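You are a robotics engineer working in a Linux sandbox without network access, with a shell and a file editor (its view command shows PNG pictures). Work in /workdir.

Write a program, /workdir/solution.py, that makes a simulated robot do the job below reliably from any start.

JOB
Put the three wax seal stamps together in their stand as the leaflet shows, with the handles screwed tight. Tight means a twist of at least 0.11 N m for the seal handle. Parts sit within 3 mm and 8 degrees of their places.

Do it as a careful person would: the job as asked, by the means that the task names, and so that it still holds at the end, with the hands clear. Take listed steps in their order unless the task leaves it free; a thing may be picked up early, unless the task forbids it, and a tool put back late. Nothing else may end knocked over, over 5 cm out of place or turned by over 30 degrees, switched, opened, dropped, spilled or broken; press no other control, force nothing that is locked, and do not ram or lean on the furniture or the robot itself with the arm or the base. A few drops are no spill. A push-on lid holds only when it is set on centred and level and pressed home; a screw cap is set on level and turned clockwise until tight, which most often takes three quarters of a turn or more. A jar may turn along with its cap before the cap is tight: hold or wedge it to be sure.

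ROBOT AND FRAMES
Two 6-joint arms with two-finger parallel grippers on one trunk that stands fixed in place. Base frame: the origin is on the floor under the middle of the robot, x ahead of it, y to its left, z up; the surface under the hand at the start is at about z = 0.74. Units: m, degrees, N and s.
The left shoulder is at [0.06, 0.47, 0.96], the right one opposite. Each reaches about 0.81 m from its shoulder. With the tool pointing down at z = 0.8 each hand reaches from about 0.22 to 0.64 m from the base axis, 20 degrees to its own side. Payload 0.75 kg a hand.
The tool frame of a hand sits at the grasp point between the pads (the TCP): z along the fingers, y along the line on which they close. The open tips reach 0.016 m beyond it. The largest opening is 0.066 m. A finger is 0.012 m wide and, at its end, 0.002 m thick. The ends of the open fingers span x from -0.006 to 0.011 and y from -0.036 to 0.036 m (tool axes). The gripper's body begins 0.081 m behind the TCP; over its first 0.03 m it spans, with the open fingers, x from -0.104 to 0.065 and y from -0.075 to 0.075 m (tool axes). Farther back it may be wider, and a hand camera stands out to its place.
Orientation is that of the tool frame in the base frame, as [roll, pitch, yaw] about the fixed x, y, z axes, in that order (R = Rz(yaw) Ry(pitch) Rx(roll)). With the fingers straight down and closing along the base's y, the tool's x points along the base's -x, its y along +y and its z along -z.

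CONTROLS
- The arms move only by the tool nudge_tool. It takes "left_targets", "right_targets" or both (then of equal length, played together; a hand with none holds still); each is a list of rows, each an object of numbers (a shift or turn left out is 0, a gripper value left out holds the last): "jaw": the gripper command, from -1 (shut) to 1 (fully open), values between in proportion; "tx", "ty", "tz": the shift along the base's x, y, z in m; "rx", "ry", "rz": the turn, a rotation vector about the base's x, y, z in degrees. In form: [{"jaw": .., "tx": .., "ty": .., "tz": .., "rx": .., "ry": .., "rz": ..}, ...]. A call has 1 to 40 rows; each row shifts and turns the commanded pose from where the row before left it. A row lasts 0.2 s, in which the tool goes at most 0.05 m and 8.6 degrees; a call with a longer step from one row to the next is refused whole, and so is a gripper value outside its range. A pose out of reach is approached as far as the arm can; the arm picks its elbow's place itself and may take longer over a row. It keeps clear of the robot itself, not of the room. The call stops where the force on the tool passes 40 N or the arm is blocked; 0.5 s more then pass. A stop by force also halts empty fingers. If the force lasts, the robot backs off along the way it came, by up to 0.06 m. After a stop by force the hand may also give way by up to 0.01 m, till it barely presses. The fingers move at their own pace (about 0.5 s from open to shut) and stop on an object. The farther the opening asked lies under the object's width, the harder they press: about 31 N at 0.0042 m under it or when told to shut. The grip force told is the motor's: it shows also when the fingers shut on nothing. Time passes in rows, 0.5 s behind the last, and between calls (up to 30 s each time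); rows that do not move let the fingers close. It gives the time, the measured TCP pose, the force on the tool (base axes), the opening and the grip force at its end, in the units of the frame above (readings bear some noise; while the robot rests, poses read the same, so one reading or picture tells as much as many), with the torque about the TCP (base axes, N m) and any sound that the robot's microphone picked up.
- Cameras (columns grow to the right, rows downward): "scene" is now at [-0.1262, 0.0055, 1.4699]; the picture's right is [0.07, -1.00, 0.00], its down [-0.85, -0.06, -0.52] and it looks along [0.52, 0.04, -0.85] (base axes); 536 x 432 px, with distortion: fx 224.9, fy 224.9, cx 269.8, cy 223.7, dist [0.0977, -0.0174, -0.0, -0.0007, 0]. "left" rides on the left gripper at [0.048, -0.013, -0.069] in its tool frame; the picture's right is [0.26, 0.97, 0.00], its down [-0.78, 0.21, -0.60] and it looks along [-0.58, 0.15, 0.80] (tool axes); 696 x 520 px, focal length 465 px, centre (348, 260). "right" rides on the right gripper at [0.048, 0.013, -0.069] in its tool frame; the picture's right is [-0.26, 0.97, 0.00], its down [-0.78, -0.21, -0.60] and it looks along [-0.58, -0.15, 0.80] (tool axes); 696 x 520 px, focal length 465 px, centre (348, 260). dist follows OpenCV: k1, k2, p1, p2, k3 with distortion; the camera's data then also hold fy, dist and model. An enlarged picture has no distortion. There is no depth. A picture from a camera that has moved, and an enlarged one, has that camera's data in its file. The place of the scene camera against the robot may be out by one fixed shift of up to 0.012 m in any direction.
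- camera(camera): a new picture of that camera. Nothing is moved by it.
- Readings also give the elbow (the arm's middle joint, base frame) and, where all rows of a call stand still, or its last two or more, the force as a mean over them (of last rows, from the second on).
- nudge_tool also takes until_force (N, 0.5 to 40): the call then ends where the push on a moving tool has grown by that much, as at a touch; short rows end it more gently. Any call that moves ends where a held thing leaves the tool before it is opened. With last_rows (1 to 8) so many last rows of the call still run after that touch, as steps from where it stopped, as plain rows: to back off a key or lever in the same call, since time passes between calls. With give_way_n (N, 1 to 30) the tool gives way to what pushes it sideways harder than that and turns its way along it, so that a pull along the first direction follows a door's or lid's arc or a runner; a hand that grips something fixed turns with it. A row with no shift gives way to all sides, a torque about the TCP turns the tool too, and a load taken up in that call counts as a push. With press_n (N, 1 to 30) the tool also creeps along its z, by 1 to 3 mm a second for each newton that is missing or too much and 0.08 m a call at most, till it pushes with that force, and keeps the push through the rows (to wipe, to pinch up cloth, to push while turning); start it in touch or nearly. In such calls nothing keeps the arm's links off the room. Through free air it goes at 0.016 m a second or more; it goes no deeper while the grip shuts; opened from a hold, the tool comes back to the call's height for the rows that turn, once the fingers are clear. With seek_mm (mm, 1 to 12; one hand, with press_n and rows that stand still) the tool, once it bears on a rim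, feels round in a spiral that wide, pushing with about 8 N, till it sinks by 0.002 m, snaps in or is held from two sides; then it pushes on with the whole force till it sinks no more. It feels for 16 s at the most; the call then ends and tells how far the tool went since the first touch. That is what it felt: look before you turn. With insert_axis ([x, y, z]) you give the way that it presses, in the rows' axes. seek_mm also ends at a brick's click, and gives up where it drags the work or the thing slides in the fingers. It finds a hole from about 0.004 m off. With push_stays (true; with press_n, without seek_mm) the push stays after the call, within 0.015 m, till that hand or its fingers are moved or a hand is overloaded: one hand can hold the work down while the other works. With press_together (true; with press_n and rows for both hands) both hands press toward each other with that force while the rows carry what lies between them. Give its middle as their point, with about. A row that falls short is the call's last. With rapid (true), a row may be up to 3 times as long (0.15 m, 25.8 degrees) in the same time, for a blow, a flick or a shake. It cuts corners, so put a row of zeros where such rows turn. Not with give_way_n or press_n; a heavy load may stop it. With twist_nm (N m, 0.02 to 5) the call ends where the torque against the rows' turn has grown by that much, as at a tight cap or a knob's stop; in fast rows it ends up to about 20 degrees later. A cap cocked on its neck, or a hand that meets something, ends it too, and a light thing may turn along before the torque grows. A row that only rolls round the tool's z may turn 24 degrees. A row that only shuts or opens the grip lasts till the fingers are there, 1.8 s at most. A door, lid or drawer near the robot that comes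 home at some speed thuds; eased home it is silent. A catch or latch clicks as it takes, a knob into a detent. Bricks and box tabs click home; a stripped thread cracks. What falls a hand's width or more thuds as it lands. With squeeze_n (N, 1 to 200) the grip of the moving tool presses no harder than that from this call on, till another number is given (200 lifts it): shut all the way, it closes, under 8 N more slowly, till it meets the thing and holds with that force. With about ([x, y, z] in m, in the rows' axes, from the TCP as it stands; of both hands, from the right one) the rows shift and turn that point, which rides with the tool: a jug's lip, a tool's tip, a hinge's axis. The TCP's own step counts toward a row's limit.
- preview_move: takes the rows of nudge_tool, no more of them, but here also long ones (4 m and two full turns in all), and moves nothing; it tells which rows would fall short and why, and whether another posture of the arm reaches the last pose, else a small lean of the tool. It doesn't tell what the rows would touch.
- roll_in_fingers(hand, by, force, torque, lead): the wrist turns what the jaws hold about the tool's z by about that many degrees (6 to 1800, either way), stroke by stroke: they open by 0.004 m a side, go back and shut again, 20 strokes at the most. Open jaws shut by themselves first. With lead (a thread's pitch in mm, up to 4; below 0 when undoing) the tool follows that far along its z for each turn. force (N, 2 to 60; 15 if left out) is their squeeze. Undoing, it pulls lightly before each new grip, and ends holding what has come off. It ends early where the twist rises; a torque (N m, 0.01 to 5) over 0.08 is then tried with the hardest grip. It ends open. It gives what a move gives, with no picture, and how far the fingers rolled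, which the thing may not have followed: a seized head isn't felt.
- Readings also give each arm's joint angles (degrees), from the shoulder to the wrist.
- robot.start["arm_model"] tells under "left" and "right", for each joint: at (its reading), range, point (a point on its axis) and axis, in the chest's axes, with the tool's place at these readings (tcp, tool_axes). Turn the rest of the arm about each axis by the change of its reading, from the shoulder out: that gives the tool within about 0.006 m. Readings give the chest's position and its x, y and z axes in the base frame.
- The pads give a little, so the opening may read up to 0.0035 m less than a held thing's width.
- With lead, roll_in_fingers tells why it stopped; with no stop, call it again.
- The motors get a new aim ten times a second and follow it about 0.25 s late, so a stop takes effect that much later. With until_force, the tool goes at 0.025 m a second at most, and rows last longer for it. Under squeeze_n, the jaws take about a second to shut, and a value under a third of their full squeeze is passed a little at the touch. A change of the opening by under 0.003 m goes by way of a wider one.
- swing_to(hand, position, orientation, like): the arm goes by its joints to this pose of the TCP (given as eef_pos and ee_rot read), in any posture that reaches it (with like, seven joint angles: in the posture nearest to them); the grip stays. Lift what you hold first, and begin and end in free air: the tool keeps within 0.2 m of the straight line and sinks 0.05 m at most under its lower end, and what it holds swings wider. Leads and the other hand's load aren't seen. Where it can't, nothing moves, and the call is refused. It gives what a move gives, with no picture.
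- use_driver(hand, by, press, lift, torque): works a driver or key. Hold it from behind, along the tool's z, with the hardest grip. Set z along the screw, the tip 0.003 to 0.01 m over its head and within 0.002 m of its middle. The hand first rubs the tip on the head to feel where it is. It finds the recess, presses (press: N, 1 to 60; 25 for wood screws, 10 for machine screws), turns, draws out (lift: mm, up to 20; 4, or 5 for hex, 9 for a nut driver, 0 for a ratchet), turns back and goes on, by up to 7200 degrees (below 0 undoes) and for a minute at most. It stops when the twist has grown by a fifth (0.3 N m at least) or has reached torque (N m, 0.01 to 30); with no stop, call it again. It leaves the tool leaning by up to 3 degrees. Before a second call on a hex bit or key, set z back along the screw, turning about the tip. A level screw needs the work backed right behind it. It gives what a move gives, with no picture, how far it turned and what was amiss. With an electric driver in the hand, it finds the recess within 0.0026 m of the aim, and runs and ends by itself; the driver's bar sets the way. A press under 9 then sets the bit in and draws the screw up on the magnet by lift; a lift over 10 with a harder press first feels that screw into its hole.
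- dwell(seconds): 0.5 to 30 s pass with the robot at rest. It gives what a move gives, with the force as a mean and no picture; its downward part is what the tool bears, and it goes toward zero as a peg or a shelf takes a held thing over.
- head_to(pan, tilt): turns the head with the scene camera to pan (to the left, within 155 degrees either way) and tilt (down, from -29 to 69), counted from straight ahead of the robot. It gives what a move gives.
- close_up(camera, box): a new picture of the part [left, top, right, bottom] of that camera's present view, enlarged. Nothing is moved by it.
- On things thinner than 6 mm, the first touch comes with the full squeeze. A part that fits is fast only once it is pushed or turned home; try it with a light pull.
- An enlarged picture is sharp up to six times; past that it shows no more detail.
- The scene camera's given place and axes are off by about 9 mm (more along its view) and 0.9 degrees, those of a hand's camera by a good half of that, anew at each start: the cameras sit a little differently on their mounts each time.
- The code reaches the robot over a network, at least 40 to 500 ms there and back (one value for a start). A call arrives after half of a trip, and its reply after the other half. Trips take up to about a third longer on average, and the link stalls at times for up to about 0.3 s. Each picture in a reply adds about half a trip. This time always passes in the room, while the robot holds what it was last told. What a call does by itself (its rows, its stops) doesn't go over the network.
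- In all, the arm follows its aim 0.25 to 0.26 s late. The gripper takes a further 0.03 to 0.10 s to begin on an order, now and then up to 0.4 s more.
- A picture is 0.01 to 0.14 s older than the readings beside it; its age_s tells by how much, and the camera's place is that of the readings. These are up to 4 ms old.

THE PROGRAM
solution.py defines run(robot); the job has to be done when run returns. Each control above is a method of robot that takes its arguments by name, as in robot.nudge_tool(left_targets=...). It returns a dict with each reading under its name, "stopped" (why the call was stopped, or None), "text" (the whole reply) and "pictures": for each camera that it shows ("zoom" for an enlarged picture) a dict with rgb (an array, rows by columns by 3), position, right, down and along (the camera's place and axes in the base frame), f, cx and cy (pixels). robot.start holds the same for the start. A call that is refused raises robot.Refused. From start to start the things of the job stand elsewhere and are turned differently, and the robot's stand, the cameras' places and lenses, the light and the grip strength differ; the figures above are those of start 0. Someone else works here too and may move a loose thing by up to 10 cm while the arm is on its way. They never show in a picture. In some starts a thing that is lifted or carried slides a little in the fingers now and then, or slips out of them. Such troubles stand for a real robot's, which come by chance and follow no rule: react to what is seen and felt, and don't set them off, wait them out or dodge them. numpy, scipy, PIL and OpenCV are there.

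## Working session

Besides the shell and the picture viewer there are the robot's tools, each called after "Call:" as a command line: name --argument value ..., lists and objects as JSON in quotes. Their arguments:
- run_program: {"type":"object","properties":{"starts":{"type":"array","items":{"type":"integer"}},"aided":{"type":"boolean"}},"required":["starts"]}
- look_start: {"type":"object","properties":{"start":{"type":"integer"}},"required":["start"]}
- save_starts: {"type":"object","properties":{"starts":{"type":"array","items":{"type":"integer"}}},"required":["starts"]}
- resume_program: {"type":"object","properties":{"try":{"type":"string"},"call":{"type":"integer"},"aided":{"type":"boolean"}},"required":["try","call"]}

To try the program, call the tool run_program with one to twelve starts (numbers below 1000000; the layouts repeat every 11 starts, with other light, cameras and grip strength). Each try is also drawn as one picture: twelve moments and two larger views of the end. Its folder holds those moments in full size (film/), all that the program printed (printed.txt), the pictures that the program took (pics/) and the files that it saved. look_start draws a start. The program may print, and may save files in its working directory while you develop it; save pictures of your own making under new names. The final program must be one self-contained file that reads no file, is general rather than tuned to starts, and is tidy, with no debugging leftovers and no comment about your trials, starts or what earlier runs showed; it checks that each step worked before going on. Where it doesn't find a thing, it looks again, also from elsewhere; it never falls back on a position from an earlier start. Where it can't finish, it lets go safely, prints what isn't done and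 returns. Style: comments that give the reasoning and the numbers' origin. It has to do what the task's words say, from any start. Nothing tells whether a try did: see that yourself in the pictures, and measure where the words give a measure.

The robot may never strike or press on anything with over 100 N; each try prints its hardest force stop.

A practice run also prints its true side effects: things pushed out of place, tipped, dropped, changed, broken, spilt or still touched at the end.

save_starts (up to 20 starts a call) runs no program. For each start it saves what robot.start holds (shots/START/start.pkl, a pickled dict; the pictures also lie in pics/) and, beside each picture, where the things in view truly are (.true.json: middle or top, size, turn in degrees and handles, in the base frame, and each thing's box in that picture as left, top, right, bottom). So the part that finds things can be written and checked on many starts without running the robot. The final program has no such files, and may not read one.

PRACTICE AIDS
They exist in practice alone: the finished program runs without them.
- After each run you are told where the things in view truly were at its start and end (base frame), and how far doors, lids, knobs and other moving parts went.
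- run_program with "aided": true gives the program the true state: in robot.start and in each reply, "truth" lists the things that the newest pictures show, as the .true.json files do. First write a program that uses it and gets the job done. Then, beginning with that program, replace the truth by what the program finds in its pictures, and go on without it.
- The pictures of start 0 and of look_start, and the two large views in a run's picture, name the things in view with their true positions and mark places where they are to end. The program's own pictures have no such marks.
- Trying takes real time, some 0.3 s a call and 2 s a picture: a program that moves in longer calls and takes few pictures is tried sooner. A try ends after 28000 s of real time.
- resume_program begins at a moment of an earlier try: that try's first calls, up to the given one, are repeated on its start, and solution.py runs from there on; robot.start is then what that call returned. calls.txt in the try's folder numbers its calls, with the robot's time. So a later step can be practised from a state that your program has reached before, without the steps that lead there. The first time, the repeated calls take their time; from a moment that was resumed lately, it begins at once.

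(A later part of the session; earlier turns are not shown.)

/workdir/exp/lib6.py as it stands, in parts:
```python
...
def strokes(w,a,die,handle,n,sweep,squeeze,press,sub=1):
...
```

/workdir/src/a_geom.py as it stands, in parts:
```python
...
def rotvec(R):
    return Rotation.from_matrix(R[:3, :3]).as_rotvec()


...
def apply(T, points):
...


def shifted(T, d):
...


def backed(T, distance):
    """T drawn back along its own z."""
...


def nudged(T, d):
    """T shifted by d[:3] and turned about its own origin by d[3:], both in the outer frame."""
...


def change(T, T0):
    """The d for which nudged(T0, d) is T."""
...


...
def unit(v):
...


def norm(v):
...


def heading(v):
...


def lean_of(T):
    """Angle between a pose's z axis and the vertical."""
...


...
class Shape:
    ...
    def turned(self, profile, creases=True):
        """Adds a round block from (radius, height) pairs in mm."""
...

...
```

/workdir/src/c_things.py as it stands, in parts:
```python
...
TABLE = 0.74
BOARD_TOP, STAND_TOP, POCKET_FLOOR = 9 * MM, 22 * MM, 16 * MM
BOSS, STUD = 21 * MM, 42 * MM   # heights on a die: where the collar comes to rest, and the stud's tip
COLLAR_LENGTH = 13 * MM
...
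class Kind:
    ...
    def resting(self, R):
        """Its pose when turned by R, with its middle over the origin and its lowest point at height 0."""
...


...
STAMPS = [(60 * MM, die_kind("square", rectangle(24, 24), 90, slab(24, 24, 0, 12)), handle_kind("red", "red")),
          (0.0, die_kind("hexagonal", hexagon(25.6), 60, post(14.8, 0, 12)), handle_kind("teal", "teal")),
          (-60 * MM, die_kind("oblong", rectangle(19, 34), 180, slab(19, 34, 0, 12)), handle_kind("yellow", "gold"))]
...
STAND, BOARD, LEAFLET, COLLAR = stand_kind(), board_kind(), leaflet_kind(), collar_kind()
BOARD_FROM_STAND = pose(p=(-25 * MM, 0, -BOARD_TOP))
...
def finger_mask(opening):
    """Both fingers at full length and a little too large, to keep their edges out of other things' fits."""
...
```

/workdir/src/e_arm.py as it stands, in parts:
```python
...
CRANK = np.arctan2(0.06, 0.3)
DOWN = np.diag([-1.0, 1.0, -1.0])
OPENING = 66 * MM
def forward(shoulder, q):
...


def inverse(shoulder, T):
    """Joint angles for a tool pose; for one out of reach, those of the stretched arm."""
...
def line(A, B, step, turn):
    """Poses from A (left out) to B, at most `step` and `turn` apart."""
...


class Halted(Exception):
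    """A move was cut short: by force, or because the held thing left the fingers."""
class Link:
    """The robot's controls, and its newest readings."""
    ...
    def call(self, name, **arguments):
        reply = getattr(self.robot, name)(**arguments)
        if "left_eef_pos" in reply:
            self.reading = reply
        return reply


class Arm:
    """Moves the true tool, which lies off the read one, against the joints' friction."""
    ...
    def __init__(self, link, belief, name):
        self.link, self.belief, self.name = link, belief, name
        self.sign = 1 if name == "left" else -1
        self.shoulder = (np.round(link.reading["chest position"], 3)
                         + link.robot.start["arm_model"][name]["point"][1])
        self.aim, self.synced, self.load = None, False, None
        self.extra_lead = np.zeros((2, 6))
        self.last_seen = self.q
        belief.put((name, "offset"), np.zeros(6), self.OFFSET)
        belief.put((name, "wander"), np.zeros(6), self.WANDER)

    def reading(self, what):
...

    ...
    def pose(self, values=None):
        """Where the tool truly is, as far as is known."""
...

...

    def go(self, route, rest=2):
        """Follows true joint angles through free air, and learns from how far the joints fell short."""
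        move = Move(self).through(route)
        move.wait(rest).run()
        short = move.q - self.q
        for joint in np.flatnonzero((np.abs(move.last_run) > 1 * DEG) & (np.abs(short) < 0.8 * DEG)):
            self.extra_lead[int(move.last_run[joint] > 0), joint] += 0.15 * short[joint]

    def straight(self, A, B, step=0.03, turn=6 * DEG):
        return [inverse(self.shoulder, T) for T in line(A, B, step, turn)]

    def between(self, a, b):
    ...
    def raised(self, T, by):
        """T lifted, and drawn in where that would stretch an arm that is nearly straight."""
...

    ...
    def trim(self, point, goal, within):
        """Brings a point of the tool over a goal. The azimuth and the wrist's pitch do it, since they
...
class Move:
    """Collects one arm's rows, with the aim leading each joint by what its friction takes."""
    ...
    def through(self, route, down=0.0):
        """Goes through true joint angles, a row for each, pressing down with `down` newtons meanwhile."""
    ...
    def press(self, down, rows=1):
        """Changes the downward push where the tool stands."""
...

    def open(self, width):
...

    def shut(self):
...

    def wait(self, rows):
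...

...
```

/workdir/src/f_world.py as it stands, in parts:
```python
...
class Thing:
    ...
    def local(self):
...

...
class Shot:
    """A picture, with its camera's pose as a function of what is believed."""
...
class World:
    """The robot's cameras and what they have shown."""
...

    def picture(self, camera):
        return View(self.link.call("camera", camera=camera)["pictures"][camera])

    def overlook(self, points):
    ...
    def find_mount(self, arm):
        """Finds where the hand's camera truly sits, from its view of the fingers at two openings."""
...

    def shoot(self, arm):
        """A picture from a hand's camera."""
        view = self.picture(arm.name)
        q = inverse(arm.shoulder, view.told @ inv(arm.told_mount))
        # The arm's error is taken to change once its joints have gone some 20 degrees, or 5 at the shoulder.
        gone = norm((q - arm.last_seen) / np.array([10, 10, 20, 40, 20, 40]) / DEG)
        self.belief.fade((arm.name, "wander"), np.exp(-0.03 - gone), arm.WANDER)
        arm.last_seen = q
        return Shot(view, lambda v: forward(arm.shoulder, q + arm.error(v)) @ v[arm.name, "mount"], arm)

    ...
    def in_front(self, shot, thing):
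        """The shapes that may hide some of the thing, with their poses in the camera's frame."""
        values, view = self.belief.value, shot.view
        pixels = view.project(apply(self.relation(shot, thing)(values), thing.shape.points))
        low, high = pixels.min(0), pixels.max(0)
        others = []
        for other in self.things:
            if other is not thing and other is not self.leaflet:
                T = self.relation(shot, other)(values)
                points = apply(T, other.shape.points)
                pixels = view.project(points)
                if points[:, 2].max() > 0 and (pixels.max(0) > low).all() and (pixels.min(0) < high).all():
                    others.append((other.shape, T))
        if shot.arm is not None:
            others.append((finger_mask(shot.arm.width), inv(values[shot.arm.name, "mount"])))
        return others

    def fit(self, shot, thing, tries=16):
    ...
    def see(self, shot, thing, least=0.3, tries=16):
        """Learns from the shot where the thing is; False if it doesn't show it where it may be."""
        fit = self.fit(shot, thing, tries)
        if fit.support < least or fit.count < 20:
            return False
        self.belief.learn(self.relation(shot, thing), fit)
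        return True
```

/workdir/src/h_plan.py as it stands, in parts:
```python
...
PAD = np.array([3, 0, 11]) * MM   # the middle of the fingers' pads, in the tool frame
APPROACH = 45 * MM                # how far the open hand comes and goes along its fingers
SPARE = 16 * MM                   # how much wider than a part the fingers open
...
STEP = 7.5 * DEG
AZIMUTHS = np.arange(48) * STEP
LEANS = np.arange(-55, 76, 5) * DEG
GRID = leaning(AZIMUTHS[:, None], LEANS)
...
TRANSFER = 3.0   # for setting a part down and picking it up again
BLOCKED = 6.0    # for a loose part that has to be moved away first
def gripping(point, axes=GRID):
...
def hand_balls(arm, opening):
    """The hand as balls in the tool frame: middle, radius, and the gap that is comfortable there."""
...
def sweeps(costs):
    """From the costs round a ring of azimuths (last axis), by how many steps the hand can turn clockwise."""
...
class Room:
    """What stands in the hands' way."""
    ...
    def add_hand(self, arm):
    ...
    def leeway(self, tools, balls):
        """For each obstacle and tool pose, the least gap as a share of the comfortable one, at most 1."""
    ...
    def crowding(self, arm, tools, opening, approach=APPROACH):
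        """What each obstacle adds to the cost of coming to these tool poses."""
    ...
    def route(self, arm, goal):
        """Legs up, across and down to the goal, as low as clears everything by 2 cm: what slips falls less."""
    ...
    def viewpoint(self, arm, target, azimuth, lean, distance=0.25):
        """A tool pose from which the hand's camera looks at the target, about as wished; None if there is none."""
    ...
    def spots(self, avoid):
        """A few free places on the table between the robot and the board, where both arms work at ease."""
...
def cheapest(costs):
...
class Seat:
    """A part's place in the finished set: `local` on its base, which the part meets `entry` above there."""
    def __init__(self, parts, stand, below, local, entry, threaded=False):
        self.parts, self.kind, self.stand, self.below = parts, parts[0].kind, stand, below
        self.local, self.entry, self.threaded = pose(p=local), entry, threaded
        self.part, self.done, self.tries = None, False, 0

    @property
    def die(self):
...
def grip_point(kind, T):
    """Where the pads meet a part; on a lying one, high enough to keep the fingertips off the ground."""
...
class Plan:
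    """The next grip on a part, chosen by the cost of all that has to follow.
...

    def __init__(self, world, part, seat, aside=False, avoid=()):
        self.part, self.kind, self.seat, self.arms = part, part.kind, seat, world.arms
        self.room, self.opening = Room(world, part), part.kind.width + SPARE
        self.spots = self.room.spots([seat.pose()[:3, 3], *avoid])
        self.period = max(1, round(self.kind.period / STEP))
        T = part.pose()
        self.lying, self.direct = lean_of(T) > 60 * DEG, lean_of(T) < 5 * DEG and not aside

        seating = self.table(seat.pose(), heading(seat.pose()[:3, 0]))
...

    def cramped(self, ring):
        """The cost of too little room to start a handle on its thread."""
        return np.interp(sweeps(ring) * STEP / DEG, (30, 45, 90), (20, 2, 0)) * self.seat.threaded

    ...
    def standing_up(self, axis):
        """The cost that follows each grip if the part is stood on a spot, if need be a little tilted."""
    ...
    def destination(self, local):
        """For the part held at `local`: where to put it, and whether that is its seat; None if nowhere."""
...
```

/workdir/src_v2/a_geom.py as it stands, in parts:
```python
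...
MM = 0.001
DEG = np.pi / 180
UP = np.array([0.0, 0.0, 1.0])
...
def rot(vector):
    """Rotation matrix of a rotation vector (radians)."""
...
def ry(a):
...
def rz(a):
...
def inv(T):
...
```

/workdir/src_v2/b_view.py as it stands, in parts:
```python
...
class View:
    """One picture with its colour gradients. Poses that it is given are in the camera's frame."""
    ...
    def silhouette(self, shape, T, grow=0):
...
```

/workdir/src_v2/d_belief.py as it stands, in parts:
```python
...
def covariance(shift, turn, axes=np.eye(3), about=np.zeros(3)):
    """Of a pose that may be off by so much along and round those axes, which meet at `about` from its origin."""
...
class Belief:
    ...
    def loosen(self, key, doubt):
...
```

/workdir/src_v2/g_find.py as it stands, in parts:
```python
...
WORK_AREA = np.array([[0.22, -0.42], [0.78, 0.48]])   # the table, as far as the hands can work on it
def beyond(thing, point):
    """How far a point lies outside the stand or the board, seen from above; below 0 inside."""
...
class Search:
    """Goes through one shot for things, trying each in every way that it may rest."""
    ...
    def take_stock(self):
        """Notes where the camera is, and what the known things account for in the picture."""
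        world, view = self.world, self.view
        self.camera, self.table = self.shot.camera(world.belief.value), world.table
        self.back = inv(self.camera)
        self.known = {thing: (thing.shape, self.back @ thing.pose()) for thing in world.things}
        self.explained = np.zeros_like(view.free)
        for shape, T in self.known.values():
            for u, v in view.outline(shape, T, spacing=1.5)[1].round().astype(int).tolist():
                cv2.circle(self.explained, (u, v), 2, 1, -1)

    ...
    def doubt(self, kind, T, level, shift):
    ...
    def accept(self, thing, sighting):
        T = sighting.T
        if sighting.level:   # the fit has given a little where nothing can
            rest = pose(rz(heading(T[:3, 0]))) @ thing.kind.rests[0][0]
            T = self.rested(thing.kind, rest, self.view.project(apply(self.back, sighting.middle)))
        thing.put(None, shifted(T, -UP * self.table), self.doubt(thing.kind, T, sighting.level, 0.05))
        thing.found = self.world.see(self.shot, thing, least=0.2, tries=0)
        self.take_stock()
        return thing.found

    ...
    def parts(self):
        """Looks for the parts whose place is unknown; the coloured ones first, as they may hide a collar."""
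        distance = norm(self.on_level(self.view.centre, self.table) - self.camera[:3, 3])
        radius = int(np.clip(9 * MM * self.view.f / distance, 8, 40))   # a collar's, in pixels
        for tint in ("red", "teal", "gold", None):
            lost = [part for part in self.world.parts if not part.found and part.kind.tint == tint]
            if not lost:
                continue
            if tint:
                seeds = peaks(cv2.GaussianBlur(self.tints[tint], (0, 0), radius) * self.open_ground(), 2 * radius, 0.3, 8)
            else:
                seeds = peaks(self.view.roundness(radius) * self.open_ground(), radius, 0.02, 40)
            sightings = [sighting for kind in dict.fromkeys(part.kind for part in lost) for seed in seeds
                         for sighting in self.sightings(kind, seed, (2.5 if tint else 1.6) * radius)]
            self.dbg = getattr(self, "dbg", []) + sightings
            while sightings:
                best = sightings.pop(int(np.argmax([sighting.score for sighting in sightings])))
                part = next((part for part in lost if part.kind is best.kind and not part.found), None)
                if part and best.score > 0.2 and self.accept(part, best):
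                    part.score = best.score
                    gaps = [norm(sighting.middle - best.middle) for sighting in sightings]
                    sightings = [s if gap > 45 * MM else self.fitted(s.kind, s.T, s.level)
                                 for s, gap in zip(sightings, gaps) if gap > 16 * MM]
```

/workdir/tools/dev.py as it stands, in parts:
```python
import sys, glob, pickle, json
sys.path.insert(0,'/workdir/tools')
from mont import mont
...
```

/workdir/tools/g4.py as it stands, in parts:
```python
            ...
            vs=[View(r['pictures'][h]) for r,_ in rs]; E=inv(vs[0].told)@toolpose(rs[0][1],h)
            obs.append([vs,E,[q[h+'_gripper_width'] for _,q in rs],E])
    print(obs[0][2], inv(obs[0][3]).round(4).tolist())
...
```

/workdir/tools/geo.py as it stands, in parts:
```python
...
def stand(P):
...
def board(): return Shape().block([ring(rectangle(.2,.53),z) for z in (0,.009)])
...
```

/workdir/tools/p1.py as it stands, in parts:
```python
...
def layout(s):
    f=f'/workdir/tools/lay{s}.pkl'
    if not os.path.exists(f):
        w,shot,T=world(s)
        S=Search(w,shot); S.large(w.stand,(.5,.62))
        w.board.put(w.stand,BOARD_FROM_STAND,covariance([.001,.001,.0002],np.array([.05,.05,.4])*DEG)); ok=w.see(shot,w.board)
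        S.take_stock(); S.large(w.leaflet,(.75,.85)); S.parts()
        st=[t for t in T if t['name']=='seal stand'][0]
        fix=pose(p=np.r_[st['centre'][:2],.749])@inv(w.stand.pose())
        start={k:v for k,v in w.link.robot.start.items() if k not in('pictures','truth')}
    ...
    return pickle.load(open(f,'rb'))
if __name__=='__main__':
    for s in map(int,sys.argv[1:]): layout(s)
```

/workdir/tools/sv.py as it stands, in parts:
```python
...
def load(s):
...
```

```bash
cd /workdir; python3 - <<'E'
p='/workdir/src/h_plan.py'; s=open(p).read()
old=s[s.index('    def __init__(self, world, part, seat, aside'):s.index('    def cramped(self')]
new='''    def __init__(self, world, part, seat, avoid=()):
        self.part, self.kind, self.seat, self.arms = part, part.kind, seat, world.arms
        self.room, self.opening = Room(world, part), part.kind.width + SPARE
        self.spots = self.room.spots([seat.pose()[:3, 3], *avoid])
        self.period = max(1, round(self.kind.period / STEP))
        T = part.pose()
        self.upright, self.lying = lean_of(T) < 5 * DEG, lean_of(T) > 60 * DEG
        self.first = heading(T[:3, 0] if self.upright else -T[:3, 2])   # the part's own azimuths count from here
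        self.axis = rz(-self.first) @ T[:3, 2]
        self.arm, self.axes, self.direct = None, None, False

        seating = self.table(seat.pose(), heading(seat.pose()[:3, 0]))
        seating += self.cramped(seating.swapaxes(1, 2)).swapaxes(1, 2)
        self.seating = seating.reshape(2, -1, self.period, len(LEANS)).min(1)[:, np.arange(48) % self.period]
        upright = np.array([self.table(pose(p=spot)) for spot in self.spots])
        self.from_upright = TRANSFER + np.stack(
            [(np.roll(upright, -yaw, 2) + self.seating).min((1, 2, 3)) for yaw in range(48)], 1)
        self.standing = (upright.min(2) + self.from_upright.min(1)[:, None, None]).min(0)
        self.staging = self.standing_up(self.axis)
        if self.lying:
            self.rest = self.kind.resting(rz(-self.first) @ T[:3, :3])
            lying = np.array([self.table(shifted(self.rest, spot)) for spot in self.spots])
            self.from_lying = TRANSFER + np.stack(
                [(lying + self.askew(axis) + self.standing_up(axis)).min((1, 2, 3)) for axis in rz(AZIMUTHS) @ self.axis], 1)
            along, against = ((np.roll(lying, -side, 2) + self.from_lying[:, None, :, None]).min((0, 2))[:, None]
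                              for side in (0, 24))
            self.staging = np.minimum(self.staging, np.where(np.cos(AZIMUTHS[:, None]) > 0, along, against))

    def choose(self, aside=False, filled=None):
        """Chooses the grip and returns its cost: for a move `aside` only, or with another seat `filled` first."""
        self.direct = self.upright and not aside
        if filled:
            self.room.obstacles[filled] = filled.kind.solids, filled.pose()
        costs = self.table(self.part.pose(), self.first) + self.askew(self.axis)
        costs += np.minimum(self.staging, self.seating) if self.direct else self.staging
        self.room.obstacles.pop(filled, None)
        for arm, axes in self.part.failed_grips:   # a grip that has failed is avoided, with those within 15 degrees
            costs[self.arms.index(arm)] += 2 * np.exp(10 * (np.sum(rz(self.first) @ GRID * axes, (2, 3)) - 3))
        arm, azimuth, lean = cheapest(costs)
        self.arm, self.axes = self.arms[arm], rz(self.first) @ GRID[azimuth, lean]
        return costs.min()

    def table(self, T, first=0.0):
        """The cost of each arm's grips on the part at T. At a middling lean the camera sees most."""
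        tools = gripping(grip_point(self.kind, T), rz(first) @ GRID)
        costs = np.array([self.room.costs(arm, tools, self.opening) for arm in self.arms])
        return costs + ((LEANS - 25 * DEG) / (50 * DEG)) ** 2

'''
s=s.replace(old,new)
s=s.replace('''        self.part, self.done, self.tries = None, False, 0
''','''        self.part, self.done, self.tries = None, False, 0
        self.turned, self.twists = 0.0, []   # of a handle: how far so far, and against what at each stroke's end
''')
open(p,'w').write(s)

p='/workdir/src/f_world.py'; s=open(p).read()
s=s.replace('''    def picture(self, camera):
        return View(self.link.call("camera", camera=camera)["pictures"][camera])
''','''    def picture(self, camera, zoom=1):
        if zoom == 1:
            return View(self.link.call("camera", camera=camera)["pictures"][camera])
        middle = np.array(self.link.robot.start["pictures"][camera]["rgb"].shape[1::-1]) / 2
        box = np.r_[middle * (1 - 1 / zoom), middle * (1 + 1 / zoom)].astype(int).tolist()
        return View(self.link.call("close_up", camera=camera, box=box)["pictures"]["zoom"])
''')
s=s.replace('''    def shoot(self, arm):
        """A picture from a hand's camera."""
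        view = self.picture(arm.name)''','''    def shoot(self, arm, zoom=1):
        """A picture from a hand's camera."""
        view = self.picture(arm.name, zoom)''')
s=s.replace('''        if shot.arm is not None:
            others.append((finger_mask(shot.arm.width), inv(values[shot.arm.name, "mount"])))
        return others
''','''        return others + self.fingers(shot)

    def fingers(self, shot):
        back = inv(shot.camera(self.belief.value))
        return [(finger_mask(arm.width), back @ arm.pose()) for arm in self.arms if arm is shot.arm or not arm.parked]
''')
s=s.replace('''        """Learns from the shot where the thing is; False if it doesn't show it where it may be."""
        fit = self.fit(shot, thing, tries)
        if fit.support < least or fit.count < 20:
            return False
''','''        """Learns from the shot where the thing is. False if it isn't where it may be, None if that is out of sight."""
        fit = self.fit(shot, thing, tries)
        if fit.support < least or fit.count < 20:
            return False if fit.count >= 50 and fit.support < least / 2 else None
''')
open(p,'w').write(s)

p='/workdir/src/e_arm.py'; s=open(p).read()
s=s.replace("self.aim, self.synced, self.load = None, False, None","self.aim, self.synced, self.parked, self.load = None, False, False, None")
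old=s[s.index('    def go(self'):s.index('    def straight(')]
new='''    def go(self, *legs):
        """Follows true joint angles through free air, and learns from how far the joints fell short."""
        move = Move(self)
        for leg in legs:
            move.through(leg).wait(1)
        move.wait(1).run()
        short = move.q - self.q
        for joint in np.flatnonzero((np.abs(move.last_run) > 1 * DEG) & (np.abs(short) < 0.8 * DEG)):
            self.extra_lead[int(move.last_run[joint] > 0), joint] += 0.15 * short[joint]

'''
s=s.replace(old,new)
s=s.replace('''    def straight(self, A, B, step=0.03, turn=6 * DEG):
        return [inverse(self.shoulder, T) for T in line(A, B, step, turn)]
''','''    def straight(self, A, B, step):
        return inverse(self.shoulder, np.array(line(A, B, step, 6 * DEG)))
''')
open(p,'w').write(s)

p='/workdir/src/g_find.py'; s=open(p).read()
s=s.replace('''            self.dbg = getattr(self, "dbg", []) + sightings
''','').replace('''                    part.score = best.score
''','')
s=s.replace('''        self.known = {thing: (thing.shape, self.back @ thing.pose()) for thing in world.things}
''','''        self.known = {thing: (thing.shape, self.back @ thing.pose()) for thing in world.things}
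        for fingers in world.fingers(self.shot):
            view.free[view.silhouette(*fingers)] = 0
''')
s=s.replace('''        thing.put(None, shifted(T, -UP * self.table), self.doubt(thing.kind, T, sighting.level, 0.05))
        thing.found = self.world.see(self.shot, thing, least=0.2, tries=0)
''','''        elif thing.kind is COLLAR and T[:3, 2] @ (T[:3, 3] - self.world.board.pose()[:3, 3]) < 0:
            # Its ends look alike. If it has tipped off the board, its top is the one that points away.
            T = T @ pose(ry(np.pi), UP * COLLAR_LENGTH)
        thing.put(None, shifted(T, -UP * self.table), self.doubt(thing.kind, T, sighting.level, 0.05))
        thing.found = bool(self.world.see(self.shot, thing, least=0.2, tries=0))
''')
open(p,'w').write(s)
E
cat > src/i_job.py <<'E'


# ---------------------------------------------------------------- the job

SQUEEZE = 24          # N; about the most that the fingers give
TIGHT = 0.11          # N m, from the task
MOST_TRIES = 12       # transfers and attempts spent on one seat
HOVER = 12 * MM       # how far over its destination a part is first looked at; more than it slides in the fingers


class Trouble(Exception):
    """A step didn't come out as it should."""


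class Job:
    def __init__(self, robot):
        self.world = world = World(robot)
        self.belief, self.arms, self.stand = world.belief, world.arms, world.stand
        dies = [Seat([die], self.stand, None, (0, y, POCKET_FLOOR), STAND_TOP - POCKET_FLOOR)
                for die, (y, _, _) in zip(world.dies, STAMPS)]
        collars = [Seat(world.collars, self.stand, die, UP * BOSS, STUD - BOSS) for die in dies]
        # A handle slides 3 mm onto the stud before the thread begins.
        handles = [Seat([handle], self.stand, collar, UP * (STUD - 3 * MM), 3 * MM, threaded=True)
                   for handle, collar in zip(world.handles, collars)]
        # The leaflet's order. The middle handle goes first, as the outer ones would hem in its strokes.
        self.seats = [row[k] for row, order in ((dies, (0, 2, 1)), (collars, (0, 2, 1)), (handles, (1, 0, 2))) for k in order]
        self.upset = False

    # ------------------------------------------------ moving about

    def other(self, arm):
        return self.arms[1 - self.arms.index(arm)]

    def travel(self, arm, goal):
        arm.parked = False
        arm.go(*Room(self.world).add_hand(self.other(arm)).route(arm, goal))

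    def park(self, arm):
        """Takes the hand to its own side, out of the other's way and out of the scene camera's view."""
        place = pose(DOWN, (0.3, 0.42 * arm.sign, 0.98))
        if not arm.parked and arm.aim is not None:
            self.travel(arm, place)
        if not arm.synced:
            arm.swing(place)
        arm.parked = True

    def back_off(self, arm):
        arm.go(arm.straight(arm.pose(), backed(arm.pose(), APPROACH), 12 * MM))

    def lift(self, arm, by):
        arm.go(arm.straight(arm.pose(), arm.raised(arm.pose(), by), 8 * MM))

    def lower(self, arm, height):
        """Lowers the held part till it bears, and tells how far above that height it came to rest."""
        tool = arm.pose()
        way = arm.straight(tool, shifted(tool, UP * (height - 2 * MM - arm.load.pose()[2, 3])), 3 * MM)
        Move(arm).through(way).press(1.5, rows=2).wait(1).run()
        return arm.load.pose()[2, 3] - height

    # ------------------------------------------------ looking

    def take_post(self, arm, target, azimuth, lean, distance=0.25):
        """Turns a hand's camera on the target; False if there is no room for that."""
        tool = Room(self.world).add_hand(self.other(arm)).viewpoint(arm, target, azimuth, lean, distance)
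        if tool is not None:
            if arm.width < OPENING - 5 * MM:
                Move(arm).open(OPENING).run()
            self.travel(arm, tool)
        return tool is not None

    def overlook(self):
        for arm in self.arms:
            self.park(arm)
        return self.world.overlook(np.array(list(itertools.product(*WORK_AREA.T, (TABLE, TABLE + 0.06)))))

    def begin(self):
        """Finds the stand and the parts, and how far the arms and their cameras lie off their readings."""
        world = self.world
        for tilt in (48, 54, 42):   # the first has the work area in the middle of the picture
            world.link.call("head_to", pan=0, tilt=tilt)
            search = Search(world, self.overlook())
            search.large(self.stand, (0.5, 0.62))
            if self.stand.found:
                break
        else:
            raise Trouble("the stand is nowhere in sight")
        world.board.put(self.stand, BOARD_FROM_STAND, covariance([MM, MM, 0.2 * MM], np.array([0.05, 0.05, 0.4]) * DEG))
        world.see(search.shot, world.board)
        search.take_stock()
        search.large(world.leaflet, (0.75, 0.85))
        search.parts()
        for arm in self.arms:
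            if not (world.find_mount(arm) or world.find_mount(arm)):
                raise Trouble(f"the {arm.name} camera doesn't show the fingers")
            middle = apply(self.stand.pose(), UP * STAND_TOP)
            for turn, lean in ((25, 0), (-25, 25)):
                if self.take_post(arm, middle, heading(middle - arm.shoulder) + arm.sign * turn * DEG, lean * DEG):
                    shot = world.shoot(arm)
                    if world.see(shot, self.stand):
                        world.see(shot, world.board)
            self.park(arm)
        self.search()

    def survey(self):
        """Checks from above that the loose parts are still in their places, and looks for those that aren't."""
        shot = self.overlook()
        self.world.see(shot, self.stand)
        for part in self.world.parts:
            if part.loose:
                self.belief.loosen(part, covariance([MM, MM, 0], [0, 0, 2 * DEG]))
                part.found = bool(self.world.see(shot, part))
        Search(self.world, shot).parts()

    def search(self):
        """Looks with the hands' cameras for parts that the scene camera doesn't show."""
        for x, y in itertools.product((0.64, 0.48, 0.32), (0.08, -0.08, 0.3, -0.28)):
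            if all(part.found for part in self.world.parts):
                return
            arm, target = self.arms[y < 0], np.array([x, y, self.world.table])
            self.park(self.other(arm))
            if self.take_post(arm, target, heading(target - arm.shoulder), 0, 0.3):
                shot = self.world.shoot(arm)
                self.world.see(shot, self.stand)
                Search(self.world, shot).parts()

    def lose(self, part, why):
        """Forgets where a part is, and with it those that sat on it."""
        part.found = False
        for seat in self.seats:
            if seat.part is part or seat.part and seat.below and not seat.below.part:
                seat.part.found, seat.part, seat.done = False, None, False
        raise Trouble(f"the {part} {why}")

    def see_stamp(self, shot, seat):
        """Learns where the stand is, and the parts that are in place under this seat."""
        self.world.see(shot, self.stand)
        for below in dict.fromkeys((seat.die, seat.below)) if seat.below else ():
            if self.world.see(shot, below.part) is False:
                self.lose(below.part, "has left its seat")

    def see_load(self, shot, arm):
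        """Learns how the part sits in the fingers, where it may have slid or turned."""
        part = arm.load
        for shift, turn in ((MM, 2 * DEG), (5 * MM, 12 * DEG)):
            self.belief.loosen(part, covariance(shift * np.array([1, 0.1, 1]), turn * np.array([0.2, 1, 0.2]),
                                                about=part.local[:3, 2] * part.kind.grip))
            if self.world.see(shot, part, least=0.35):
                return
        raise Trouble(f"the {part} doesn't show in the fingers")

    # ------------------------------------------------ picking up and putting down

    def reach_for(self, arm, part, axes, opening, seat=None):
        """Brings the open fingers round a part, looking twice on the way. False if it proves to be hemmed in."""
        world, planned = self.world, part.pose()

        def goal():
            turn = 0 if seat else rotvec(part.pose()[:3, :3] @ planned[:3, :3].T)[2]
            return gripping(grip_point(part.kind, (seat or part).pose()), rz(turn) @ axes)

        def look():
            shot = world.shoot(arm)
            if seat:
                self.see_stamp(shot, seat)
            if not world.see(shot, part):
                self.lose(part, "isn't where it was")
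            return shot

        self.park(self.other(arm))
        Move(arm).open(opening).run()
        self.travel(arm, backed(goal(), APPROACH))
        if part.loose:
            self.belief.loosen(part, covariance([2 * MM, 2 * MM, 0.2 * MM], [0, 0, 3 * DEG]))
        shot = look()
        for thing in [self.stand] + world.parts:
            if thing is not part and thing.loose and norm((thing.pose() - planned)[:3, 3]) < 0.15:
                if world.see(shot, thing) is False and thing is not self.stand:
                    self.lose(thing, "isn't where it was")
        if max(Room(world, part).crowding(arm, goal(), opening).values()) >= BLOCKED:
            return False
        lined_up = backed(goal(), APPROACH - 10 * MM)
        arm.go(np.vstack([arm.straight(arm.pose(), lined_up, 10 * MM), arm.straight(lined_up, goal(), 8 * MM)]))
        look()
        for _ in range(2):
            if norm(apply(goal(), PAD) - apply(arm.pose(), PAD)) > 1.3 * MM:
                arm.go(arm.straight(arm.pose(), goal(), 4 * MM))
        return True

    def check_grip(self, arm, part):
        if not -4.5 * MM < arm.width - part.kind.width < 7 * MM:   # the pads give by up to 3.5 mm
            arm.load = None
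            self.lose(part, "isn't in the fingers")

    def pick(self, plan):
        arm, part = plan.arm, plan.part
        if not self.reach_for(arm, part, plan.axes, plan.opening):
            return False
        Move(arm).shut().run(squeeze_n=SQUEEZE)
        self.check_grip(arm, part)
        # The pads push the part into the middle between them, and turn it square to them.
        T = inv(arm.pose()) @ part.pose()
        grip, axis = apply(T, UP * part.kind.grip) * [1, 0, 1], unit(T[:3, 2] * [1, 0, 1])
        askew = np.cross(T[:3, 2], axis)
        axes = np.array([np.cross([0, 1, 0], axis), [0, 1, 0], axis]).T
        part.put(arm, pose(rot(askew) @ T[:3, :3], grip - axis * part.kind.grip),
                 covariance(np.array([1, 0.4, 1]) * MM, [DEG + 0.6 * norm(askew), 2 * DEG, 3 * DEG], axes, axis * part.kind.grip))
        arm.load = part
        self.lift(arm, 25 * MM)
        self.check_grip(arm, part)
        return True

    def put(self, plan):
        """Takes the held part to its seat, or to a spot on the way; anew if it has slid in the fingers."""
        arm, part, seat = plan.arm, plan.part, plan.seat
        for _ in range(3):
            before = part.local
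            target, seated = plan.destination(before)
            if target is None:
                raise Trouble(f"there is no room to put the {part} down")
            self.travel(arm, shifted(target @ inv(before), UP * (HOVER + seated * seat.entry)))
            self.check_grip(arm, part)
            shot = self.world.shoot(arm)
            self.see_load(shot, arm)
            if norm(change(part.local, before)[3:]) < 5 * DEG:
                break
        if seated:
            self.see_stamp(shot, seat)
            self.insert(arm, seat, inv(seat.pose()) @ target)
        else:
            self.set_down(arm, target)

    def release(self, arm, base, T, doubt):
        """Lets go, draws back, and returns a shot of the part, which is expected at T."""
        part, arm.load = arm.load, None
        part.put(base, T, doubt)
        Move(arm).press(0).open(part.kind.width + SPARE).run()
        self.back_off(arm)
        return self.world.shoot(arm)

    def set_down(self, arm, target):
        part = arm.load
        arm.go(arm.straight(arm.pose(), shifted(target @ inv(part.local), UP * 6 * MM), 6 * MM))
        self.lower(arm, target[2, 3])
        T, upright = part.pose(), lean_of(target) < 45 * DEG
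        T = pose(rot(np.cross(T[:3, 2], UP)) @ T[:3, :3] if upright else T[:3, :3], T[:3, 3])
        T[2, 3] -= apply(T, part.shape.points)[:, 2].min()
        tilt = 0.3 * DEG if upright else 5 * DEG
        shot = self.release(arm, None, T, covariance([3 * MM, 3 * MM, 0.3 * MM if upright else MM], [tilt, tilt, 6 * DEG]))
        if not self.world.see(shot, part):
            self.lose(part, "didn't stay where it was put")

    def insert(self, arm, seat, spin):
        """Lines the part up with its seat, turned by `spin`, and lowers it in."""
        part, helper = arm.load, self.other(arm)
        # A camera tells distance badly, and can't see a handle's foot under the fingers. So the other
        # hand watches from the side.
        watched = self.take_post(helper, apply(seat.pose(), UP * seat.entry),
                                 heading(-arm.pose()[:3, 0]) + arm.sign * 90 * DEG, 30 * DEG)

        def goal():
            return shifted(seat.pose() @ spin, UP * (seat.entry + 4 * MM)) @ inv(part.local)

        def watch():
            if watched:
                shot = self.world.shoot(helper, zoom=2.5)
                self.see_stamp(shot, seat)
                self.world.see(shot, part)

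        for _ in range(3):
            arm.go(arm.straight(arm.pose(), goal(), 4 * MM))
            if seat.below:   # a die has play in its pocket
                self.belief.loosen(seat.base, covariance([0.3 * MM, 0.3 * MM, 0], [0, 0, DEG]))
            shot = self.world.shoot(arm)
            self.see_stamp(shot, seat)
            self.see_load(shot, arm)
            watch()
            if norm(change(goal(), arm.pose())[3:]) > 1.2 * DEG:
                arm.go(arm.straight(arm.pose(), goal(), 4 * MM))
            arm.trim(part.local[:3, 3], seat.pose()[:3, 3], 0.4 * MM)
            self.lower(arm, seat.pose()[2, 3])
            if seat.threaded:
                watch()
            off = (part.pose() - seat.pose())[:3, 3]
            if off[2] < min(seat.entry / 2, 4 * MM) and norm(off[:2]) < 3 * MM:
                break
            self.lift(arm, seat.entry + 4 * MM - off[2])
        else:
            raise Trouble(f"the {part} doesn't go into its seat")
        if seat.threaded:   # a first stroke before letting go, so that the thread holds it upright
            self.park(helper)
            ring = pose(rz(AZIMUTHS), part.pose()[:3, 3]) @ shifted(arm.pose(), -part.pose()[:3, 3])
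            steps = max(1, sweeps(Room(self.world).costs(arm, ring, part.kind.width + SPARE))[0])
            Move(arm).through(inverse(arm.shoulder, ring[:-steps - 1:-1]), down=2).wait(1).run()
            seat.turned, seat.twists = steps * STEP, []
        shot = self.release(arm, seat.base, seat.local @ spin, covariance([0.7 * MM, 0.7 * MM, 2 * MM], 2.5 * DEG))
        self.see_stamp(shot, seat)
        if not self.world.see(shot, part):
            self.lose(part, "didn't stay in its seat")
        off = change(part.local, seat.local @ spin)
        if norm(off[:2]) > 2.5 * MM or off[2] > 2 * MM or norm(off[3:5]) > 6 * DEG:
            part.put(None, shifted(part.pose(), -UP * self.world.table), covariance(MM, 2 * DEG))
            raise Trouble(f"the {part} sits askew")
        seat.part, seat.done = part, not seat.threaded
        if seat.done:   # it lies flat on what carries it
            part.put(seat.base, nudged(seat.local @ spin, off * [1, 1, 0, 0, 0, 1]),
                     covariance([0.3 * MM, 0.3 * MM, 0.1 * MM], np.array([0.2, 0.2, 1]) * DEG))

    # ------------------------------------------------ screwing

    def screw(self, seat):
        """Turns a handle home in strokes. The hand leans, so it swings round the handle's axis to do that."""
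        part, world = seat.part, self.world
        opening, room = part.kind.width + SPARE / 2, Room(world, part)
        tools = gripping(grip_point(part.kind, seat.pose())).swapaxes(0, 1)
        costs = np.array([room.costs(arm, tools, opening, 0) for arm in self.arms])
        steps = sweeps(costs)
        mean = sum(np.where(k <= steps, np.roll(costs, k, -1), 0) for k in range(17)) / (steps + 1).clip(1)
        total = mean + 40 / steps.clip(0.01) + 0.2 * np.array([room.costs(arm, tools, opening) for arm in self.arms])
        best = cheapest(total)
        arm, axes, steps = self.arms[best[0]], tools[best[1:]][:3, :3], steps[best]
        if steps < 3 or not self.reach_for(arm, part, axes, opening, seat):
            raise Trouble(f"there is no room to turn the {part}")
        while not self.is_tight(seat):
            if seat.turned > 2700 * DEG:
                raise Trouble(f"the {part} doesn't get tight")
            arc = inverse(arm.shoulder, gripping(grip_point(part.kind, seat.pose()), rz(-AZIMUTHS[:steps + 1]) @ axes))
            Move(arm).shut().through(arc[1:], down=1).wait(1).run(squeeze_n=SQUEEZE)
            self.check_grip(arm, part)
            seat.turned += steps * STEP
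            seat.twists.append(arm.reading("torque")[2])
            Move(arm).press(0).open(opening).through(arc[-2::-1]).wait(1).run()
            if len(seat.twists) % 4 == 0:
                self.see_handle(world.shoot(arm), seat)
        self.back_off(arm)
        self.see_handle(world.shoot(arm), seat)
        seat.done = True

    def see_handle(self, shot, seat):
        self.belief.loosen(self.stand, covariance([0.3 * MM, 0.3 * MM, 0], [0, 0, 0.2 * DEG]))
        self.belief.loosen(seat.base, covariance([0.3 * MM, 0.3 * MM, 0], [0, 0, 2 * DEG]))
        self.belief.loosen(seat.part, covariance([0.2 * MM, 0.2 * MM, 2 * MM], [0.5 * DEG, 0.5 * DEG, 0]))
        self.see_stamp(shot, seat)
        if not self.world.see(shot, seat.part):
            self.lose(seat.part, "has left its stud")

    def is_tight(self, seat):
        return seat.turned > 1900 * DEG

    # ------------------------------------------------ the order of things

    def plan_for(self, part, avoid=()):
        return Plan(self.world, part, next(seat for seat in self.seats if part in seat.parts and not seat.part), avoid)

    def next_move(self, seat):
        """The plan for this seat's part, or for a part that has to be moved before it."""
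        plans = [Plan(self.world, part, seat) for part in seat.parts if part.loose]
        if not plans:
            seat.tries += MOST_TRIES // 2
            raise Trouble(f"no {seat.kind.name} is in sight")
        costs = [plan.choose() for plan in plans]
        plan, cost = plans[np.argmin(costs)], min(costs)
        for part in self.world.parts:   # one that lies behind the seat is fetched while it can be
            if part.loose and part is not plan.part and norm((part.pose() - seat.pose())[:3, 3]) < 0.15:
                early = self.plan_for(part)
                later, now = early.choose(filled=seat), early.choose(aside=True)
                if now < later:
                    plan, cost = early, now
                    break
        avoid = []
        while np.isfinite(cost) and len(avoid) < 3:
            blockers = plan.blockers()
            if not blockers:
                return plan
            avoid.append(plan.part.pose()[:3, 3])
            plan = self.plan_for(blockers[0], avoid)
            cost = plan.choose(aside=True)
        seat.tries += MOST_TRIES // 2
        raise Trouble(f"the {plan.part} is out of reach")

    def transfer(self, plan):
        grip = plan.arm, plan.axes
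        plan.part.failed_grips.append(grip)
        if self.pick(plan):
            self.put(plan)
            plan.part.failed_grips.clear()

    def recover(self):
        """After trouble: gets the hands clear and empty, and takes stock."""
        for arm in self.arms:
            if arm.load and arm.width < arm.load.kind.width - 4.5 * MM:
                arm.load.found, arm.load = False, None
            if arm.load:
                self.lift(arm, 30 * MM)
            elif not arm.parked:
                Move(arm).open(max(arm.width + SPARE / 2, 36 * MM)).run()
                self.back_off(arm)
        for arm in self.arms:
            if not arm.load or not arm.synced:
                self.park(arm)
        for arm in self.arms:
            if arm.load:
                plan = self.plan_for(arm.load)
                plan.arm = arm
                self.put(plan)
        self.survey()
        self.search()

    def assemble(self):
        for _ in range(80):
            waiting = [seat for seat in self.seats
                       if not seat.done and seat.tries < MOST_TRIES and (not seat.below or seat.below.done)]
            try:
                if self.upset:
                    self.recover()
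                    self.upset = False
                elif not waiting:
                    return
                else:
                    seat = waiting[0]
                    seat.tries += 1
                    if seat.part:
                        self.screw(seat)
                    else:
                        self.transfer(self.next_move(seat))
            except (Trouble, Halted) as trouble:
                print(f"Trouble: {trouble}.")
                self.upset = True


def run(robot):
    job = Job(robot)
    try:
        job.begin()
        job.assemble()
    except (Trouble, Halted) as trouble:
        print(f"Stopped: {trouble}.")
    for arm in job.arms:
        job.park(arm)
    undone = [seat.kind.name for seat in job.seats if not seat.done]
    print("Not done: " + ", ".join(undone) if undone else "All three stamps stand assembled and tight.")
E
cat > tools/mock.py <<'E'
import sys,time,traceback; sys.path.insert(0,'/workdir/tools')
import dev
from dev import *
VERB=int(__import__('os').environ.get('V',0))
class Mock:
    class Refused(Exception): pass
    def __init__(s,start,poses,seed=0,moves=0,slips=0):
        s.start=dict(start); s.T=dict(enumerate(poses)); s.rng=np.random.default_rng(seed); s.t=0; s.pics=0; s.log=[]; s.moves=moves; s.slips=slips; s.hits=set()
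def setq(arm,q):
    T=forward(arm.shoulder,q); r=arm.link.reading
    r[arm.name+'_eef_pos']=T[:3,3]; r[arm.name+'_ee_rot']=Rotation.from_matrix(T[:3,:3]).as_euler('xyz',degrees=True)
def things(w): return [w.stand,w.board,w.leaflet]+w.parts
def tp(m,i):
    T=m.T[i]
    return T[0].pose()@T[1] if isinstance(T,tuple) else T
def note(m,*a):
    m.log.append(' '.join(map(str,a)))
def desc(arm,axes=None):
    T=arm.pose(); q=arm.q/DEG; az=heading(np.cross(T[:3,1],UP)*-1 if 0 else -np.cross(UP,T[:3,1]))
    lean=np.arctan2(T[:3,2]@[np.cos(az),np.sin(az),0],-T[2,2])
    return '%s az%.0f l%.0f b%.0f'%(arm.name[0],az/DEG,lean/DEG,q[2]-CRANK/DEG)
_aim=Move._aim
def aim(self,taut):
    n=len(self.rows); _aim(self,taut)
    self.rows[-1]['q']=self.q.copy()
Move._aim=aim
def settle(m,w,kind,T):
    st=m.T[0]; c=apply(T,kind.middle)
    if lean_of(T)<(10 if 'handle' in kind.name else 40)*DEG: R=rot(np.cross(T[:3,2],UP))@T[:3,:3]
    elif lean_of(T)>75*DEG: R=T[:3,:3]
    else: R=rz(heading(T[:3,2]))@kind.rests[-1][0][:3,:3]
    l=apply(inv(st),T[:3,3])
    if abs(l[0])<.002 and min(abs(l[1]-y) for y in(-.06,0,.06))<.002:
        return pose(R,np.r_[T[:3,3][:2],st[2,3]+POCKET_FLOOR+(0 if kind.period else BOSS if kind is COLLAR else STUD-.003)])
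    b=apply(inv(m.T[1]),c); z=.749 if abs(b[0])<.1 and abs(b[1])<.265 else .74
    return shifted(kind.resting(R),np.r_[c[:2],z])
def run_(self,**o):
    arm=self.arm; m=arm.link.robot; w=m.w; th=things(w); m.t+=.7
    for r in self.rows:
        m.t+=.2
        held=[i for i,T in m.T.items() if isinstance(T,tuple) and T[0] is arm]
        if 'q' in r:
            q=r['q']; assert np.isfinite(q).all()
            if q[2]-CRANK<20*DEG or q[4]<8*DEG or q[4]>125*DEG or abs(q[3])>170*DEG or abs(q[5])>172*DEG: m.hits.add('LIMIT %s'%(q/DEG).round(-1))
            setq(arm,q)
            room=Room.__new__(Room); room.table=.74
            room.obstacles={'%s%d'%(th[i],i):(th[i].kind.solids,T) for i,T in m.T.items() if not isinstance(T,tuple)}
            room.add_hand([a for a in w.arms if a is not arm][0])
            b=hand_balls(arm,arm.width+(.004 if arm.width<.03 and arm.load is None else 0))
            for o_,sh in room.leeway(arm.pose()[None],b).items():
                if sh.min()<=0 and not(arm.width<.028 and not held and 'handle' in str(o_)): m.hits.add('HIT %s by %s at %s'%(o_,arm.name,arm.pose()[:3,3].round(2)))
            if held and m.slips and arm.pose()[2,3]>.83 and m.rng.random()<.01 and 'handle' not in str(th[held[0]]):
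                i=held[0]; m.slips-=1; T=tp(m,i); T=pose(rz(m.rng.random()*6.3)@th[i].kind.rests[m.rng.choice([0,-1])][0][:3,:3],T[:3,3]+m.rng.normal(size=3)*.02)
                m.T[i]=settle(m,w,th[i].kind,T); note(m,'SLIP',th[i],m.T[i][:3,3].round(3),int(lean_of(m.T[i])/DEG)); arm.link.reading[arm.name+'_gripper_width']=0.; arm.synced=False
                raise Halted('left the tool')
        if 'jaw' in r:
            wd=(r['jaw']+1)/2*OPENING; m.t+=.6
            if wd==0:
                for i in range(3,12):
                    if not isinstance(m.T[i],tuple) and norm(apply(m.T[i],UP*th[i].kind.grip)-apply(arm.pose(),PAD))<.007:
                        wd=th[i].kind.width-.001
                        if not any(s.part is th[i] for s in m.job.seats):
                            note(m,'pick',th[i],m.T[i][:2,3].round(2),'t%d'%(lean_of(m.T[i])/DEG),desc(arm)); m.T[i]=(arm,inv(arm.pose())@m.T[i])
            else:
                for i in held:
                    T=tp(m,i); m.T[i]=settle(m,w,th[i].kind,T); m.log[-1]+=' -> %s t%d %s'%(m.T[i][:2,3].round(2),lean_of(T)/DEG,desc(arm))
            arm.link.reading[arm.name+'_gripper_width']=wd
Move.run=run_
def swing(self,T): setq(self,inverse(self.shoulder,T)); self.aim=T; self.synced=True
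Arm.swing=swing
Link.call=lambda s,n,**k:None
def shoot(self,arm=None,zoom=1): self.link.robot.pics+=1; return Shot(None,None,arm)
World.shoot=shoot; World.overlook=lambda s,p:shoot(s); World.find_mount=lambda s,a:True
def see(self,shot,thing,least=0,tries=0):
    m=self.link.robot; th=things(self); i=th.index(thing)
    if thing.kind.width and thing.loose and m.moves and shot.arm is not None and norm(shot.arm.pose()[:3,3]-m.T[i][:3,3])<.07 and m.rng.random()<.1:
        for _ in range(50):
            d=m.rng.uniform(.04,.1)*unit(np.r_[m.rng.normal(size=2),0]); T=shifted(m.T[i],d); p=T[:3,3]
            if all(norm((p-m.T[j][:3,3])[:2])>.04 for j in range(3,12) if j!=i and not isinstance(m.T[j],tuple)) and beyond(self.stand,p)>.03 and abs(beyond(self.board,p))>.018 and min(norm((p-a.shoulder)[:2]) for a in self.arms)<.7 and p[0]>.25 and p[0]<self.leaflet.pose()[0,3]-.04:
                m.T[i]=settle(m,self,thing.kind,T); m.moves-=1; note(m,'MOVED',thing,p.round(2)); break
    T=tp(m,i)
    if norm((T-thing.pose())[:3,3])>.015: return False
    base=thing.base.pose() if thing.base is not None else pose(p=UP*self.table)
    if thing.kind.width and not thing.kind.period and thing.base is not None:   # spin can't be seen
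        L=thing.pose(); T=pose(rot(np.cross(L[:3,2],T[:3,2]))@L[:3,:3],T[:3,3])
    self.belief.value[thing]=inv(base)@T; return True
World.see=see
class FS:
    def __init__(s,w,shot): s.w=w; s.shot=shot
    def take_stock(s): pass
    def large(s,t,xs): t.put(None,shifted(s.w.link.robot.T[things(s.w).index(t)],-UP*.74),np.eye(6)*1e-6)
    def parts(s):
        for t in s.w.parts:
            if not t.found:
                m=s.w.link.robot; i=things(s.w).index(t); T=m.T[i]
                if t.kind is COLLAR and lean_of(T)>.5 and T[:3,2]@(T[:3,3]-m.T[1][:3,3])<0: m.T[i]=T@pose(ry(np.pi),UP*COLLAR_LENGTH)
                s.large(t,0)
dev.Search=FS
_screw=Job.screw
def screw(self,seat):
    _screw(self,seat); note(self.world.link.robot,'   screw',seat.part,len(seat.twists),'strokes',desc([a for a in self.arms if not a.parked][0]))
Job.screw=screw
def lower(self,arm,h,_l=Job.lower):
    _l(self,arm,h); setq(arm,inverse(arm.shoulder,shifted(arm.pose(),UP*.002))); return 0
Job.lower=lower
_nm=Job.next_move
def nm(self,seat):
    p=_nm(self,seat); note(self.world.link.robot,'[%.1f]'%p.choose(aside=not p.direct)); return p
Job.next_move=nm
_post=Job.take_post
def post_(self,*a):
    r=_post(self,*a)
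    if not r: note(self.world.link.robot,'NOPOST')
    return r
Job.take_post=post_
def play(s,seed=0,moves=0,slips=0,edit=None):
    start,poses=pickle.load(open(f'/workdir/tools/lay{s}.pkl','rb'))
    if edit: poses=edit(poses)
    m=Mock(start,poses,seed,moves,slips); job=Job(m); m.w=job.world; m.job=job; t=time.time()
    dev.print=lambda *a:note(m,*a)
    try: job.begin(); job.assemble()
    except Exception: note(m,traceback.format_exc())
    undone=[x.kind.name for x in job.seats if not x.done]
    n=sum(l.startswith('pick') for l in m.log)
    print('L%d seed %d'%(s%11,seed),'UNDONE %s'%undone if undone else 'ok','picks',n,'sim %.0f pics %d cpu %.0f'%(m.t,m.pics,time.time()-t),sorted(m.hits)[:4],flush=True)
    if VERB or undone: print('\n'.join('    '+l for l in m.log).replace(']\n    pick','] pick'))
if __name__=='__main__':
    for s in map(int,sys.argv[1:]): play(s)
E
V=1 timeout 500 python3 tools/mock.py 23 22
```

```text
L1 seed 0 ok picks 10 sim 961 pics 88 cpu 13 []
    [0.0] pick square die [ 0.37 -0.07] t0 l az-35 l25 b51 -> [0.54 0.08] t0 l az-15 l24 b53
    [0.9] pick oblong die [0.37 0.32] t0 l az-112 l40 b108 -> [ 0.54 -0.04] t0 l az-45 l40 b41
    [0.0] pick hexagonal die [0.6 0.2] t0 l az-10 l30 b66 -> [0.54 0.02] t0 l az-30 l29 b44
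    [0.1] pick collar [0.67 0.32] t0 l az-14 l25 b55 -> [0.54 0.08] t0 l az-82 l24 b44
    [0.0] pick collar [ 0.62 -0.27] t0 r az45 l25 b63 -> [ 0.54 -0.04] t0 r az37 l25 b45
    [1.6] pick collar [0.48 0.22] t0 l az30 l25 b84 -> [0.54 0.02] t0 l az-45 l24 b37
    [0.3] pick teal handle [0.37 0.19] t0 l az11 l40 b108 -> [0.54 0.02] t0 l az-90 l39 b35
       screw teal handle 21 strokes l az0 l40 b46
    [3.0] pick red handle [ 0.6  -0.21] t0 r az-10 l25 b59 -> [0.27 0.  ] t0 r az-7 l24 b70
    [0.0] pick red handle [0.27 0.  ] t0 l az-98 l25 b86 -> [0.54 0.08] t0 l az-97 l25 b31
       screw red handle 16 strokes l az15 l35 b47
    [0.1] pick yellow handle [ 0.52 -0.14] t0 r az-11 l35 b70 -> [ 0.54 -0.04] t0 r az-7 l34 b34
       screw yellow handle 18 strokes r az90 l40 b46
L0 seed 0 UNDONE ['collar', 'teal handle'] picks 8 sim 691 pics 69 cpu 13 []
    [0.2] pick square die [ 0.46 -0.08] t0 l az-51 l35 b43 -> [0.54 0.08] t0 l az-15 l35 b64
    [0.4] pick oblong die [0.5 0.2] t0 l az-97 l40 b74 -> [ 0.54 -0.04] t0 l az-38 l40 b40
    [0.3] pick hexagonal die [0.27 0.26] t0 l az11 l30 b131 -> [0.54 0.02] t0 l az-30 l30 b45
    [0.9] pick collar [0.35 0.05] t0 l az7 l15 b74 -> [0.54 0.08] t0 l az-38 l15 b40
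    [1.0] pick collar [ 0.48 -0.23] t0 r az-43 l25 b80 -> [ 0.54 -0.04] t0 r az30 l25 b44
    Trouble: the collar is out of reach.
    Trouble: the collar is out of reach.
    [3.0] pick red handle [ 0.53 -0.25] t0 r az-3 l25 b85 -> [ 0.27 -0.  ] t0 r az0 l25 b73
    [0.0] pick red handle [ 0.27 -0.  ] t0 l az-98 l25 b86 -> [0.54 0.08] t0 l az-98 l25 b31
       screw red handle 16 strokes l az23 l35 b37
    [0.1] pick yellow handle [ 0.31 -0.1 ] t0 r az16 l35 b106 -> [ 0.54 -0.04] t0 r az-15 l35 b24
       screw yellow handle 18 strokes r az90 l40 b46
```

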